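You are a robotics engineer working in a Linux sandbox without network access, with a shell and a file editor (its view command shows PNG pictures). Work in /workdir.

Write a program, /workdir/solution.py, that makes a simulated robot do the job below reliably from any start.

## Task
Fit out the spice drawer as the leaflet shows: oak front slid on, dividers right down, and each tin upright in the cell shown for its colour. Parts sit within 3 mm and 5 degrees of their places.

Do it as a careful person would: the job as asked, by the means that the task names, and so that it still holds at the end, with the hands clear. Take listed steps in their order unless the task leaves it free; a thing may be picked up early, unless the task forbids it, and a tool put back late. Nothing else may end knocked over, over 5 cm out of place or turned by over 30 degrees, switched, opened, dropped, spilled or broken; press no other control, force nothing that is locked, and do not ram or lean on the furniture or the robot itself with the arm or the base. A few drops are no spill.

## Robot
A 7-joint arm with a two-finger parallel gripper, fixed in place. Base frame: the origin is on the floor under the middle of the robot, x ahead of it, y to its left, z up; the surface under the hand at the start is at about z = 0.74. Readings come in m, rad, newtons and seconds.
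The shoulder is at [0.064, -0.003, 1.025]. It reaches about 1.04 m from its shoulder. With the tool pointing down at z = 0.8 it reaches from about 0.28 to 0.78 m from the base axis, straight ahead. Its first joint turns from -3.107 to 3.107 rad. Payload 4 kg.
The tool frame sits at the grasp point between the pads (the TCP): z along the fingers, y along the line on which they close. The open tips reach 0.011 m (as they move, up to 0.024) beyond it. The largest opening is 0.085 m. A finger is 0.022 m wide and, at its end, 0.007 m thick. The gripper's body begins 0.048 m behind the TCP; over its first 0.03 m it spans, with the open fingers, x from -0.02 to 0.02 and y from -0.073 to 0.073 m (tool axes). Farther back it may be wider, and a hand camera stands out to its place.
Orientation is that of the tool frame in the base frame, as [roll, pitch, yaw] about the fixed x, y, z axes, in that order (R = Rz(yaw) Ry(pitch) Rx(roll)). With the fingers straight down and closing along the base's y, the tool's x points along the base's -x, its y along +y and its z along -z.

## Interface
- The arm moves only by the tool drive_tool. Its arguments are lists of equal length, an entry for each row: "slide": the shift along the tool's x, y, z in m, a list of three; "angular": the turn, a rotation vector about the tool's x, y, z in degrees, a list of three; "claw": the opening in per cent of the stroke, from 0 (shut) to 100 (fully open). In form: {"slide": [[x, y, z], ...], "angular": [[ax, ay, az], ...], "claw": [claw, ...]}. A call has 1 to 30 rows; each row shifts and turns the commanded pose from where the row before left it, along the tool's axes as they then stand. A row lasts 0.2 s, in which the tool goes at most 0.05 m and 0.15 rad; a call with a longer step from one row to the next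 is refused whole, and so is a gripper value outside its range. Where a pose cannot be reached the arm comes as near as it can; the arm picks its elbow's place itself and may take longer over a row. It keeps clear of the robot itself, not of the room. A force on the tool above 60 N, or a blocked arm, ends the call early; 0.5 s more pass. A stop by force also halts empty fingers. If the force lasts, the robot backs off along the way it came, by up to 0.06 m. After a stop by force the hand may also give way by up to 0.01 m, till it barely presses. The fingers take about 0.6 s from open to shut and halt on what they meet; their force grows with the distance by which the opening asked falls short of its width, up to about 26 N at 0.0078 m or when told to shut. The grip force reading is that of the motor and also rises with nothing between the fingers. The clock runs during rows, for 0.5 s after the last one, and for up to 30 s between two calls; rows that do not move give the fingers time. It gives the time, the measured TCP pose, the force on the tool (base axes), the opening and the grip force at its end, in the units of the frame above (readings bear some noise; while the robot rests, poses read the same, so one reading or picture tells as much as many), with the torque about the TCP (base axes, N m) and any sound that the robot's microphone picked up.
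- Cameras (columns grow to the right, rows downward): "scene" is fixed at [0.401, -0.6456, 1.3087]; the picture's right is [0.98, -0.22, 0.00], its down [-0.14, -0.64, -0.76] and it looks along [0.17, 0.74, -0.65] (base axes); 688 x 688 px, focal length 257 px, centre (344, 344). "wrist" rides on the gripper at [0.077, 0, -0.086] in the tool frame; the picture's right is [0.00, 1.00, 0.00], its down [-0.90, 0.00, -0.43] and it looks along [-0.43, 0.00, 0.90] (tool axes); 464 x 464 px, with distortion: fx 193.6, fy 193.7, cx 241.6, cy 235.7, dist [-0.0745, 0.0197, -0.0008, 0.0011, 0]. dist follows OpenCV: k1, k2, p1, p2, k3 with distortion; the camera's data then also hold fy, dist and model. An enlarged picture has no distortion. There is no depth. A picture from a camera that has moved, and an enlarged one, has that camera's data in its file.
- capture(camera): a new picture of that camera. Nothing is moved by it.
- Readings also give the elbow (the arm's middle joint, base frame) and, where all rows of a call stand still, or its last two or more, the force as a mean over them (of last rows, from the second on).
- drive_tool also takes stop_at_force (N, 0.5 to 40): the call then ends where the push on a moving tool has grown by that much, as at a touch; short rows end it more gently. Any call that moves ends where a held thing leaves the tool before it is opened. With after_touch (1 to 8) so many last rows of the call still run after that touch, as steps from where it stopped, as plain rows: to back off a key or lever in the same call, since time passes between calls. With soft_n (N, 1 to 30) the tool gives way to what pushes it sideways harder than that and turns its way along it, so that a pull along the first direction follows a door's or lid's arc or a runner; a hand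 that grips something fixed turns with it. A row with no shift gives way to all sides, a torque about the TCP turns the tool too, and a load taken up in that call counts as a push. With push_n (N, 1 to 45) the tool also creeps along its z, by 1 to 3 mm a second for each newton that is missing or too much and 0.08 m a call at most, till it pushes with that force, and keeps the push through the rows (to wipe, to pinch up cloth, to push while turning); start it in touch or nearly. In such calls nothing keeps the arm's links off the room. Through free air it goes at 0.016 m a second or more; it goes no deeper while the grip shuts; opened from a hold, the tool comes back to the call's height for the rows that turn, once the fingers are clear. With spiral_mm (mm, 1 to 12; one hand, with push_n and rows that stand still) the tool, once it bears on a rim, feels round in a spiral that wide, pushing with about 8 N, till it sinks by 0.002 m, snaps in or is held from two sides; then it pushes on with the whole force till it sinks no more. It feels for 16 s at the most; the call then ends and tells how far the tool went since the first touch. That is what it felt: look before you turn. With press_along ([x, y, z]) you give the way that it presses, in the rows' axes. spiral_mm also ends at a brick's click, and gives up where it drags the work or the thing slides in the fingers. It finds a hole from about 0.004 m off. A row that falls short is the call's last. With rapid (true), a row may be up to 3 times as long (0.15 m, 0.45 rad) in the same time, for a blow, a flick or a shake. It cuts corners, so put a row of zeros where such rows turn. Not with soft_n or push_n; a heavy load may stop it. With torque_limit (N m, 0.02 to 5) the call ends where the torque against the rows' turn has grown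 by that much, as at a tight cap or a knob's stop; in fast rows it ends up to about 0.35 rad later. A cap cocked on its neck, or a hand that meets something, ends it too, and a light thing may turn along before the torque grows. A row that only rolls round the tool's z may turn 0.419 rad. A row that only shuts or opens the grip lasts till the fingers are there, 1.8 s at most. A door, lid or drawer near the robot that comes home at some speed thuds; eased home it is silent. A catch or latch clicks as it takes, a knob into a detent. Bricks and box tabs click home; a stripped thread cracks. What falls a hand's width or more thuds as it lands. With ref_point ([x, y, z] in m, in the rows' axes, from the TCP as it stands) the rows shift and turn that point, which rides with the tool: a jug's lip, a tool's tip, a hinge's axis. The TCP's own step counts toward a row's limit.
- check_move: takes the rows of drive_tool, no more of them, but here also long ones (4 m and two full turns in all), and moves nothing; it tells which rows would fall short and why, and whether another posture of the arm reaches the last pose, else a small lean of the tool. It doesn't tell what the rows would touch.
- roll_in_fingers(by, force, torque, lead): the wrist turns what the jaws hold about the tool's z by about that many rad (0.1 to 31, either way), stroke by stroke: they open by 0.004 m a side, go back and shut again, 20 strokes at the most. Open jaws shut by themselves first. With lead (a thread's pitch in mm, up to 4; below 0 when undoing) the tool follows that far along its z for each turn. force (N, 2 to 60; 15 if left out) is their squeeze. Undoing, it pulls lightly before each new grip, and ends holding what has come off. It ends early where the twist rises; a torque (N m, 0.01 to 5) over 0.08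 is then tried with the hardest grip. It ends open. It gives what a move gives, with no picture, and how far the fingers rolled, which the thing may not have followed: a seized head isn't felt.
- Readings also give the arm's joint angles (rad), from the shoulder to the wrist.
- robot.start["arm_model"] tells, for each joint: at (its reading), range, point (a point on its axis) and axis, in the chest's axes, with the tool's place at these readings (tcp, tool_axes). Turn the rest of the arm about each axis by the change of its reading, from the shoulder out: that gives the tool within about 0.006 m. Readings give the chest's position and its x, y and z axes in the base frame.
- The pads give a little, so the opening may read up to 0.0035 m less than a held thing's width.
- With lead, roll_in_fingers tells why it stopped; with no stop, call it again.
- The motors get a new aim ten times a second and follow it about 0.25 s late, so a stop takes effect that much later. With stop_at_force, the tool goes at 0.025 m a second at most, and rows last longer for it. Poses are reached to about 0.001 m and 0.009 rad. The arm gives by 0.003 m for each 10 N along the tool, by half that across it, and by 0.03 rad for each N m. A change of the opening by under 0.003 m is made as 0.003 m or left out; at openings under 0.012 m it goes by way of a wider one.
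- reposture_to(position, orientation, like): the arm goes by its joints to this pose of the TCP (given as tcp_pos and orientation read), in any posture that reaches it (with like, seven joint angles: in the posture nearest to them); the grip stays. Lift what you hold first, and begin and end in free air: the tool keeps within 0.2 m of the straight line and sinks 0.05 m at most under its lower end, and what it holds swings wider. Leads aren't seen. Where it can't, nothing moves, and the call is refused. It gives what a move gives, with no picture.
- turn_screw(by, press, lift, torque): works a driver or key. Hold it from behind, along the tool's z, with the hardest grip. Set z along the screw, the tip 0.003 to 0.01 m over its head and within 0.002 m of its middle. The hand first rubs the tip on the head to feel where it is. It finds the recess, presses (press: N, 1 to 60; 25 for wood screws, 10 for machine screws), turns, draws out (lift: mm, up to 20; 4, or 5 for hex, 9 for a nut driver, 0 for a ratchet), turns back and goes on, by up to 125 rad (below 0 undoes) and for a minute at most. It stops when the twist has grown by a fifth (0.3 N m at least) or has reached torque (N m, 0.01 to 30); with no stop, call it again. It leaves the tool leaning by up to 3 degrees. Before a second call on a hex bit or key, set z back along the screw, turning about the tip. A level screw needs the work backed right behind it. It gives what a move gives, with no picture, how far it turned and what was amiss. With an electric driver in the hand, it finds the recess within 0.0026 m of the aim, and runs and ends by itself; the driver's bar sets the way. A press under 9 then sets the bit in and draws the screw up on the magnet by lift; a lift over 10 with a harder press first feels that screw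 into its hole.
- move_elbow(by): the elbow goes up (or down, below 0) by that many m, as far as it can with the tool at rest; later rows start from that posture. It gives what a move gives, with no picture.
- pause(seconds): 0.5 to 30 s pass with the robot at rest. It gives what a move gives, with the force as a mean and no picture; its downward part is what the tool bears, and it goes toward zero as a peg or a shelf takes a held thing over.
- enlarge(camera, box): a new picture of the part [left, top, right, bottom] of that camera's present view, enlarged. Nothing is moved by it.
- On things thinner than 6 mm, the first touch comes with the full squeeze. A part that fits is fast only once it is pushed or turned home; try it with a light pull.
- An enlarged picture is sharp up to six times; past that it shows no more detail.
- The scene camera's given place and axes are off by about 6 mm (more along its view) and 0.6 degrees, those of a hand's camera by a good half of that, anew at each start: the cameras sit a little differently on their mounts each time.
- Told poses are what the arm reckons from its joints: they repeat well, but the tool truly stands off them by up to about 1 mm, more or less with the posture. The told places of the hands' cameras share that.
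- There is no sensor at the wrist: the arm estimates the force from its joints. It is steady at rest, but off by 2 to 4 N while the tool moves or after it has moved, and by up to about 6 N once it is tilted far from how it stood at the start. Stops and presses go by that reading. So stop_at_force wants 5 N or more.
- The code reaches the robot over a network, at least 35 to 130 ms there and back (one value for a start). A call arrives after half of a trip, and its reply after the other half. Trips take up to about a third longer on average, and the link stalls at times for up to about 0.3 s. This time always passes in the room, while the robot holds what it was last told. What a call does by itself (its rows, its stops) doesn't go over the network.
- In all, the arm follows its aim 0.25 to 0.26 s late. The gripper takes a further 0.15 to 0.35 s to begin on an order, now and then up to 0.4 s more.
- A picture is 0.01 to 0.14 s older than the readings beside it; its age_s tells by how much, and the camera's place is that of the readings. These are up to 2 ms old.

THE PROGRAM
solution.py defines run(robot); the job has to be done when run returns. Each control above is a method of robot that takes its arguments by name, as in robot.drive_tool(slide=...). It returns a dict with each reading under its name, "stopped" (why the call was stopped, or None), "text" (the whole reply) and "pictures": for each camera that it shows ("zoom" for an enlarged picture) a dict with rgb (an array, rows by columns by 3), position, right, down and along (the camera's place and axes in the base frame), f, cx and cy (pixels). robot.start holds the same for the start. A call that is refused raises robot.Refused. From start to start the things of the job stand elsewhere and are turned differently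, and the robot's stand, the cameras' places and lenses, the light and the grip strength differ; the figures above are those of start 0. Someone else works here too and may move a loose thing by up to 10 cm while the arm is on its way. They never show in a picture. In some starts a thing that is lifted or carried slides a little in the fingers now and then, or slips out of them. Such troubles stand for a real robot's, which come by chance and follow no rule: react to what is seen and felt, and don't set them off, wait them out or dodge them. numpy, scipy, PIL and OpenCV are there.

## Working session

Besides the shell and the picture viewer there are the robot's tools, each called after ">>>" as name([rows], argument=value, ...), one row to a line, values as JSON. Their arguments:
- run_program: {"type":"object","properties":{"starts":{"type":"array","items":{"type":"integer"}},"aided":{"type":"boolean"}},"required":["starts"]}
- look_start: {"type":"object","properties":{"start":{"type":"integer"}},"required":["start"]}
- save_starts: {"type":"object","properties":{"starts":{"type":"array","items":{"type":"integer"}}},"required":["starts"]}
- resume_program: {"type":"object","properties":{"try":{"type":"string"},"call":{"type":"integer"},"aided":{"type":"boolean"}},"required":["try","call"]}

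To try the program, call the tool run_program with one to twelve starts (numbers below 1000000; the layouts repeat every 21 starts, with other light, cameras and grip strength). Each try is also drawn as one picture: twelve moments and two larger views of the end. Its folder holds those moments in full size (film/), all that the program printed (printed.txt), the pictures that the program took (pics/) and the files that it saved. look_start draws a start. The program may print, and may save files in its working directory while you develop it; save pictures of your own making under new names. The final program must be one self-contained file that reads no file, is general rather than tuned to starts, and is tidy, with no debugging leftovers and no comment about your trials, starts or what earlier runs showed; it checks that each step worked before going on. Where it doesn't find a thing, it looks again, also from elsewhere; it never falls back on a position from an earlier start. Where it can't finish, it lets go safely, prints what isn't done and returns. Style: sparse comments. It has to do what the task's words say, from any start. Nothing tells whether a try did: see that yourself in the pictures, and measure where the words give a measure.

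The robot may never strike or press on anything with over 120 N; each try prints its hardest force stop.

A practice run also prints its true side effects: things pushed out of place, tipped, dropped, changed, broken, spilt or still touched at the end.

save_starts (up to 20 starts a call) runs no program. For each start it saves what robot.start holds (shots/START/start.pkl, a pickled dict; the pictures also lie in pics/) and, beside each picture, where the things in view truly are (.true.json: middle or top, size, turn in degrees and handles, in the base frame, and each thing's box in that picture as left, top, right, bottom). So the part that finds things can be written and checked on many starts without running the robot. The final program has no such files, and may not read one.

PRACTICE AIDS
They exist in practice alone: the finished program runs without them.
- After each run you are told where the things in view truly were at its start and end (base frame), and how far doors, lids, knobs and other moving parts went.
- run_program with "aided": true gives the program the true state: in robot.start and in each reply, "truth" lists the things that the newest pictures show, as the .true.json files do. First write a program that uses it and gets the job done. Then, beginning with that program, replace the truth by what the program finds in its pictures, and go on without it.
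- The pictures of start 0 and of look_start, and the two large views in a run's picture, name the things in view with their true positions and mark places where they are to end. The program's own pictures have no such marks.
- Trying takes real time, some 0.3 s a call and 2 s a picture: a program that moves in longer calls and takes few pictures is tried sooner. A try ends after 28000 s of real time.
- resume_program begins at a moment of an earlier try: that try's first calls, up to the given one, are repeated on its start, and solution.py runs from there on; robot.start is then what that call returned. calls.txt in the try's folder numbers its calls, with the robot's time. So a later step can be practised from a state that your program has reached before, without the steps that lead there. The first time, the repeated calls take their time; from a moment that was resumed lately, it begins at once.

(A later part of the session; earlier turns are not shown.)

```bash
cd /workdir && cat src/c_cam.py src/d_fit.py
```

```text
def camera_pose(picture):
    axes = np.array([picture['right'], picture['down'], picture['along']]).T
    return frame(picture['position'], Rotation.from_matrix(axes).as_matrix())


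class Shot:
    """An enlarged wrist picture, with the hand and what it holds masked out."""

    def __init__(self, picture, eye, width):
        self.eye, self.told = eye, camera_pose(picture)
        self.rgb = np.asarray(picture['rgb'], np.float32)
        self.size = np.array(self.rgb.shape[1::-1])
        self.f, self.centre = picture['f'], np.array([picture['cx'], picture['cy']]) - 0.5
        self.smooth = cv2.GaussianBlur(self.rgb, (0, 0), 0.7)
        self.tone = np.log(self.smooth + 60) * 160
        self.tool = self.told @ inv(eye.mount)
        self.free = np.ones(self.rgb.shape[:2], np.uint8)
        for part in hand_parts(width)[:-2]:
            self.hide(apply(self.tool, part))

    @property
    def pose(self):
        return self.told @ self.eye.offset

    def pixels(self, points):
        q = apply(inv(self.pose), points)
        return q[..., :2] / np.maximum(q[..., 2:], 0.004) * self.f + self.centre

    def hide(self, points):
        hull = cv2.convexHull(np.clip(self.pixels(points), -2e4, 2e4).astype(np.int32))
        cv2.fillConvexPoly(self.free, hull, 0)
        cv2.polylines(self.free, [hull], True, 0, int(self.f / 35) + 2)

    def shows(self, uv):
        inside = ((uv > 3) & (uv < self.size - 4)).all(-1)
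        u, v = np.moveaxis(np.clip(uv, 0, self.size - 1).astype(int), -1, 0)
        return inside & (self.free[v, u] > 0)

    def sample(self, image, uv):
        uv = uv.astype(np.float32)
        return cv2.remap(image, uv[..., 0], uv[..., 1], cv2.INTER_LINEAR, borderMode=cv2.BORDER_REPLICATE)


class Eye:
    """The wrist camera; offset is where it truly sits relative to its told place."""

    def __init__(self, robot, arm):
        self.robot, self.arm = robot, arm
        self.lens = robot.start['pictures']['wrist']
        self.mount = inv(arm.pose) @ camera_pose(self.lens)
        self.offset = np.eye(4)

    def look(self, points=None):
        """A picture enlarged to the part of the view that holds these points."""
        lens, size = self.lens, self.lens['rgb'].shape[0]
        low, high = np.zeros(2), np.full(2, size)
        if points is not None:
            q = apply(inv(self.arm.pose @ self.mount), points)
            xy = q[:, :2] / np.maximum(q[:, 2:], 0.02)
            r2 = np.minimum((xy ** 2).sum(1, keepdims=True), 2.5)
            uv = xy * (1 + lens['dist'][0] * r2 + lens['dist'][1] * r2 ** 2) * lens['f'] + [lens['cx'], lens['cy']]
            low, high = np.clip(uv.min(0) - 8, 0, size), np.clip(uv.max(0) + 8, 0, size)
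        side = int(max((high - low).max(), size / 5))
        left, top = np.clip((low + high - side) / 2, 0, size - side).astype(int).tolist()
        reply = self.robot.enlarge(camera='wrist', box=[left, top, left + side, top + side])
        record(reply['pictures']['zoom'], self)  # DEV
        return Shot(reply['pictures']['zoom'], self, self.arm.width)


class Shape:
    """Points along a part's edges, each with its direction and the normals of the faces that show it."""

    def __init__(self, size, lines, spacing):
        rows = []
        for a, b, *faces in lines:
            a, b = np.array(a, float), np.array(b, float)
            count = max(2, int(np.linalg.norm(b - a) / spacing))
            for s in (np.arange(count) + 0.75) / (count + 0.5):
                rows.append([a + s * (b - a), unit(b - a), faces[0], faces[-1]])
        rows = np.array(rows)
        self.size, self.points, self.along, self.faces = size, rows[:, 0], rows[:, 1], rows[:, 2:]

    def corners(self, margin=0.0):
        return box_corners(self.size * [-0.5, -0.5, -1] - margin, self.size * [0.5, 0.5, 0] + margin)

    def outline(self):
        top = (np.abs(self.points[:, 2]) < 1e-6) & (np.abs(self.along[:, 2]) < 1e-6)
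        return self.points[top], self.along[top]

    def seen(self, viewer):
        return (np.einsum('ij,ikj->ik', unit(viewer - self.points), self.faces) > 0.08).any(1)

    def edges(self, viewer):
        seen = self.seen(viewer)
        return self.points[seen], self.along[seen]


class OpenBox(Shape):
    def seen(self, viewer):
        rays = viewer - self.points
        at_rim = self.points[:, :2] - rays[:, :2] * self.points[:, 2:] / rays[:, 2:]
        room = self.size[:2] / 2 - WALL + 1e-4
        inside = (np.abs(self.points[:, :2]) < room).all(1)
        return super().seen(viewer) & (~inside | (np.abs(at_rim) < room).all(1))


class Cylinder(Shape):
    """A tin, of which so much shows below its top."""

    def __init__(self, showing):
        angles = np.arange(40) * 2 * np.pi / 40
        self.out = np.stack([np.cos(angles), np.sin(angles), 0 * angles], 1)
        self.size, self.showing = TIN, showing
        self.points, self.along = self.out * TIN[0] / 2, np.cross(Z, self.out)

    def edges(self, viewer):
        radius, distance = TIN[0] / 2, np.linalg.norm(viewer[:2])
        facing = self.out @ viewer > radius
        top = facing | (viewer[2] > 0)
        foot = (facing | (viewer[2] < -TIN[2])) & (self.showing >= TIN[2])
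        points, along = [self.points[top], self.points[foot] - TIN[2] * Z], [self.along[top], self.along[foot]]
        if distance > 1.5 * radius:
            depths = np.arange(0.004, self.showing - 0.003, 0.005)
            for angle in np.arctan2(viewer[1], viewer[0]) + np.array([1, -1]) * np.arccos(radius / distance):
                points.append(radius * np.array([np.cos(angle), np.sin(angle), 0]) - np.outer(depths, Z))
                along.append(np.tile(Z, (len(depths), 1)))
        return np.vstack(points), np.vstack(along)


def mirrored(lines, axes):
    for axis in axes:
        lines = lines + [[np.array(v, float) * (1 - 2 * axis) for v in line] for line in lines]
    return lines


def drawer_shape(rails=True):
    """Its x points to the end with the dovetail rails."""
    (a, b), h, g, deep = DRAWER[:2] / 2, DRAWER[2], 0.0034, 0.004
    c, d = a - WALL, b - WALL
    lines = [[(0, b, 0), (a, b, 0), Z], [(a, 0, 0), (a, b, 0), Z], [(c, g, 0), (c, d, 0), Z],
             [(c, g, 0), (c + deep, g, 0), Z], [(c, g, -0.001), (c, g, -0.045), -X],
             [(a, b, 0), (a, b, -h), X, Y], [(0, d, 0), (GROOVES[2] - g, d, 0), Z]]
    for x in GROOVES[2:]:
        lines += [[(x + g, d, 0), (min(x + PITCH - g, c), d, 0), Z], [(x - g, d + deep, 0), (x + g, d + deep, 0), Z]]
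        for side in (x - g, x + g):
            lines += [[(side, d, 0), (side, d + deep, 0), Z], [(side, d, -0.001), (side, d, -0.045), -Y]]
    return OpenBox(DRAWER, mirrored(lines, (X, Y)), 0.004)


def rails_shape():
    x, lines = DRAWER[0] / 2 + 0.007, []
    for y in (0.0322, 0.0478):
        lines.append([(x, y, -0.007), (x, y, -DRAWER[2]), X])
    lines += [[(x, 0.033, -DRAWER[2]), (x, 0.047, -DRAWER[2]), X], [(x - 0.001, 0.034, -0.004), (x - 0.001, 0.046, -0.004), Z]]
    return Shape(DRAWER, mirrored(lines, (Y,)), 0.003)


def front_shape():
    """The dovetail grooves are in its +y face, the finger pull in the other."""
    (a, b), h, pull, back = FRONT[:2] / 2, FRONT[2], 0.05, -0.0025
    lines = [[(0, b, 0), (a, b, 0), Z, Y], [(a, b, 0), (a, -b, 0), Z, X], [(pull, -b, 0), (a, -b, 0), Z, -Y],
             [(pull, -b, 0), (pull, back, 0), Z], [(0, back, 0), (pull, back, 0), Z],
             [(a, b, 0), (a, b, -h), X, Y], [(a, -b, 0), (a, -b, -h), X, -Y],
             [(0, b, -h), (a, b, -h), Y], [(0, -b, -h), (a, -b, -h), -Y], [(a, b, -h), (a, -b, -h), X],
             [(0.034, b, -0.036), (0.046, b, -0.036), Y]]
    lines += [[(x, b, -0.036), (x, b, -h), Y] for x in (0.034, 0.046)]
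    return Shape(FRONT, mirrored(lines, (X,)), 0.003)


def divider_shape(size, slots, showing):
    """A board with slots in its top, of which so much shows below that."""
    (a, b), g, mouth, lap = size[:2] / 2, 0.0034, 0.005, size[2] / 2
    ends = [0] + [x + s * mouth for x in slots for s in (-1, 1)] + [a]
    lines = [[(x0, b, 0), (x1, b, 0), Z, Y] for x0, x1 in zip(ends[::2], ends[1::2])]
    lines += [[(x, 0, 0), (x, b, 0), Z] for x in ends[1:]]
    if showing:
        lines += [[(a, b, 0), (a, b, -showing), X, Y]]
        lines += [[(x + s * g, b, -0.004), (x + s * g, b, -lap), Y] for x in slots for s in (-1, 1)]
    if showing >= size[2]:
        lines += [[(0, b, -size[2]), (a, b, -size[2]), Y, -Z]]
        lines += [] if len(slots) else [[(g, b, -lap), (g, b, -size[2]), Y]]
    return Shape(size, mirrored(lines, (X, Y)), 0.003)


def edge_field(image):
    """Per pixel, a bounded edge strength with twice the direction of the edge's normal as its phase."""
    gx, gy = cv2.Sobel(image, -1, 1, 0, scale=1 / 8), cv2.Sobel(image, -1, 0, 1, scale=1 / 8)
    tensor = np.dstack([(gx * gx - gy * gy).sum(2), 2 * (gx * gy).sum(2)])
    power = np.linalg.norm(tensor, axis=2, keepdims=True)
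    return tensor / (power + 1e-6) * power / (power + 6 * np.sqrt(power) + 12)


def plane_field(shots, area, height, cell):
    """The shots' mean edge field on a level plane, with the plane's points."""
    xs, ys = np.arange(area[0], area[1], cell), np.arange(area[2], area[3], cell)
    grid = np.dstack([*np.meshgrid(xs, ys), np.full((len(ys), len(xs)), height)])
    total, weights = 0, 0
    for shot in shots:
        uv = shot.pixels(grid)
        rays = shot.pose[:3, 3] - grid
        shows = cv2.erode(shot.shows(uv).astype(np.uint8), np.ones((3, 3), np.uint8))
        weight = (shows * unit(rays)[..., 2] ** 3).astype(np.float32)[..., None]
        blur = cell * shot.f / rays[0, 0, 2] / 2.5
        tone = cv2.GaussianBlur(shot.tone, (0, 0), blur) if blur > 0.6 else shot.tone
        total, weights = total + edge_field(shot.sample(tone, uv)) * weight, weights + weight
    return cv2.GaussianBlur(total / (weights + 0.25), (0, 0), 0.6), grid


def search(shots, shape, area, height, yaws, count, cell=0.002, apart=0.02):
    """The level poses at which the shape's top outline matches best."""
    points, along = shape.outline()
    group = np.abs(along).argmax(1)
    weights = np.bincount(group)[group] ** -0.6
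    half = int(np.linalg.norm(points[:, :2], axis=1).max() / cell) + 2
    pad = half * cell
    field, grid = plane_field(shots, np.add(area, [-pad, pad, -pad, pad]), height, cell)
    best, best_yaw = np.full(grid.shape[:2], -1, np.float32), np.zeros(grid.shape[:2])
    for yaw in yaws:
        turn = frame(turn=yaw * Z)
        cols, rows = (apply(turn, points)[:, :2] / cell + half).T
        normal = 2 * (np.arctan2(along[:, 1], along[:, 0]) + yaw + np.pi / 2)
        score = 0
        for channel, value in enumerate((np.cos(normal), np.sin(normal))):
            kernel = np.zeros((2 * half + 1, 2 * half + 1), np.float32)
            for dr, dc in itertools.product((0, 1), repeat=2):
                share = np.abs(1 - dr - rows % 1) * np.abs(1 - dc - cols % 1)
                np.add.at(kernel, (rows.astype(int) + dr, cols.astype(int) + dc), value * share * weights / weights.sum())
            score = score + cv2.filter2D(field[..., channel], -1, kernel, borderType=cv2.BORDER_CONSTANT)
        best_yaw[score > best] = yaw
        best = np.maximum(best, score)
    best, best_yaw, grid = (a[half:-half, half:-half].copy() for a in (best, best_yaw, grid))
    poses = []
    for _ in range(count):
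        row, col = np.unravel_index(best.argmax(), best.shape)
        if best[row, col] <= 0:
            break
        poses.append(frame(grid[row, col], best_yaw[row, col] * Z))
        cv2.circle(best, (int(col), int(row)), int(apart / cell), -1, -1)
    return poses


def project_edges(shot, shape, pose):
    """The edge points that the shot shows: place and direction on the part; pixel, normal and pixels per metre."""
    points, along = shape.edges(apply(inv(pose), shot.pose[:3, 3]))
    uv = shot.pixels(apply(pose, points))
    step = shot.pixels(apply(pose, points + 1e-4 * along)) - uv
    scale = shot.f / np.maximum(apply(inv(shot.pose) @ pose, points)[:, 2], 0.004)
    keep = shot.shows(uv) & (np.linalg.norm(step, axis=1) > 0.2e-4 * scale)
    return points[keep], along[keep], uv[keep], unit(step[keep])[:, ::-1] * [1, -1], scale[keep]


def nearest_edges(shot, uv, normals, reach):
    """For each point, how far along its normal the picture's edge lies, and how much to trust that."""
    steps = np.arange(-np.ceil(reach) - 1.5, np.ceil(reach) + 1.6, 0.5)
    line = uv[:, None] + steps[:, None] * normals[:, None]
    sideways = normals[:, None, ::-1] * [1, -1]
    strips = np.array([shot.sample(shot.smooth, line + k * sideways) for k in (-2, 0, 2)])
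    profile = strips.mean(0)
    slope = np.linalg.norm(profile[:, 2:] - profile[:, :-2], axis=2)
    across = np.linalg.norm(strips[2] - strips[0], axis=2)[:, 2:-2] / 4
    left, middle, right = slope[:, :-2], slope[:, 1:-1], slope[:, 2:]
    strength = np.clip(middle - 2 * across - 1.5, 0, None) * (middle >= left) * (middle >= right)
    trust = strength / (strength + 4)
    k = (np.sqrt(strength) * np.exp(-(steps[2:-2] / reach) ** 2)).argmax(1)
    left, middle, right, trust = (a[np.arange(len(uv)), k] for a in (left, middle, right, trust))
    return steps[2:-2][k] + np.clip(0.25 * (left - right) / np.minimum(left - 2 * middle + right, -1e-6), -0.5, 0.5), trust


def fit(shots, shape, pose, slack, reaches=(0.004, 0.002, 0.001, 0.001), calibrate=None):
    """Pulls the pose onto the pictures' edges; slack is its leeway along and about its own axes.

    Given the pose as each shot alone shows it (calibrate), the camera's offset is solved for too.
    """
    eye, start = shots[0].eye, pose
    alone, calibrate = calibrate, calibrate is not None
    prior = np.r_[slack, np.array([0.003] * 3 + [0.006] * 3) if calibrate else np.zeros(6)].clip(1e-7) ** -2
    for reach in reaches:
        found = []
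        for shot, guess in zip(shots, alone or [pose] * len(shots)):
            points, _, uv, normals, scale = project_edges(shot, shape, guess)
            if len(points) >= 6:
                pixels = np.clip(reach * np.median(scale), 1.5, 30)
                shift, trust = nearest_edges(shot, uv, normals, pixels)
                found.append((shot, points, uv + shift[:, None] * normals, normals, trust, max(pixels / 3, 0.5)))
        widths, alone = (30, 10, 4, 2, 1) if alone else (1, 1, 1), None
        for width in widths:
            hessian = np.diag(prior)
            moved = inv(start) @ pose
            gradient = prior * np.r_[moved[:3, 3], rotvec(moved), eye.offset[:3, 3], rotvec(eye.offset)] * np.repeat([1, calibrate], 6)
            for shot, points, targets, normals, trust, spread in found:
                seen = inv(shot.pose) @ pose
                q = apply(seen, points)
                miss = ((shot.pixels(apply(pose, points)) - targets) * normals).sum(1)
                pull = np.c_[normals, -(normals * q[:, :2]).sum(1) / q[:, 2]] * shot.f / q[:, 2:]
                own = pull @ seen[:3, :3]
                jacobian = np.c_[own, np.cross(points, own), -pull, -np.cross(q, pull)]
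                weight = trust / (1 + (miss / spread / width) ** 2) ** 2 / (3 * spread) ** 2
                hessian += jacobian.T @ (jacobian * weight[:, None])
                gradient += jacobian.T @ (weight * miss)
            change = -np.linalg.solve(hessian, gradient)
            pose = pose @ frame(change[:3], change[3:6])
            if calibrate:
                eye.offset = eye.offset @ frame(change[6:9], change[9:])
    return pose


def support(shots, shape, pose):
    """How well the pictures bear out the shape's edges, 0 to 1; each direction of edge has its say."""
    total, count = np.zeros(3), np.zeros(3)
    for shot in shots:
        points, along, uv, normals, scale = project_edges(shot, shape, pose)
        if len(points) >= 6:
            near = max(0.8, 0.0005 * np.median(scale))
            shift, trust = nearest_edges(shot, uv, normals, 2 * near)
            group = np.abs(along).argmax(1)
            total += np.bincount(group, trust * np.exp(-0.5 * (shift / near) ** 2), 3)
            count += np.bincount(group, minlength=3)
    say = np.sqrt(count)
    return float(np.exp(say @ np.log(total / (count + 3) + 0.03) / say.sum())) if count.any() else 0.0


def best_fit(shots, shape, poses, slack, **options):
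    """The best supported of these poses once fitted, and its support."""
    fits = [fit(shots, shape, pose, slack, **options) for pose in poses]
    return max(((pose, support(shots, shape, pose)) for pose in fits), key=lambda f: f[1], default=(None, 0.0))


ON_TABLE = (0.01, 0.01, 0.0005, 0, 0, 0.1)
DRAWER_SHAPE, RAILS_SHAPE, FRONT_SHAPE = drawer_shape(), rails_shape(), front_shape()
LONG_SHAPES = [divider_shape(LONG, GROOVES[2:], showing) for showing in (0, 0.028, LONG[2])]
SHORT_SHAPES = [divider_shape(SHORT, [], showing) for showing in (0, 0.028, SHORT[2])]
TIN_SHAPE, TIN_TOP_SHAPE = Cylinder(TIN[2]), Cylinder(0.03)
```

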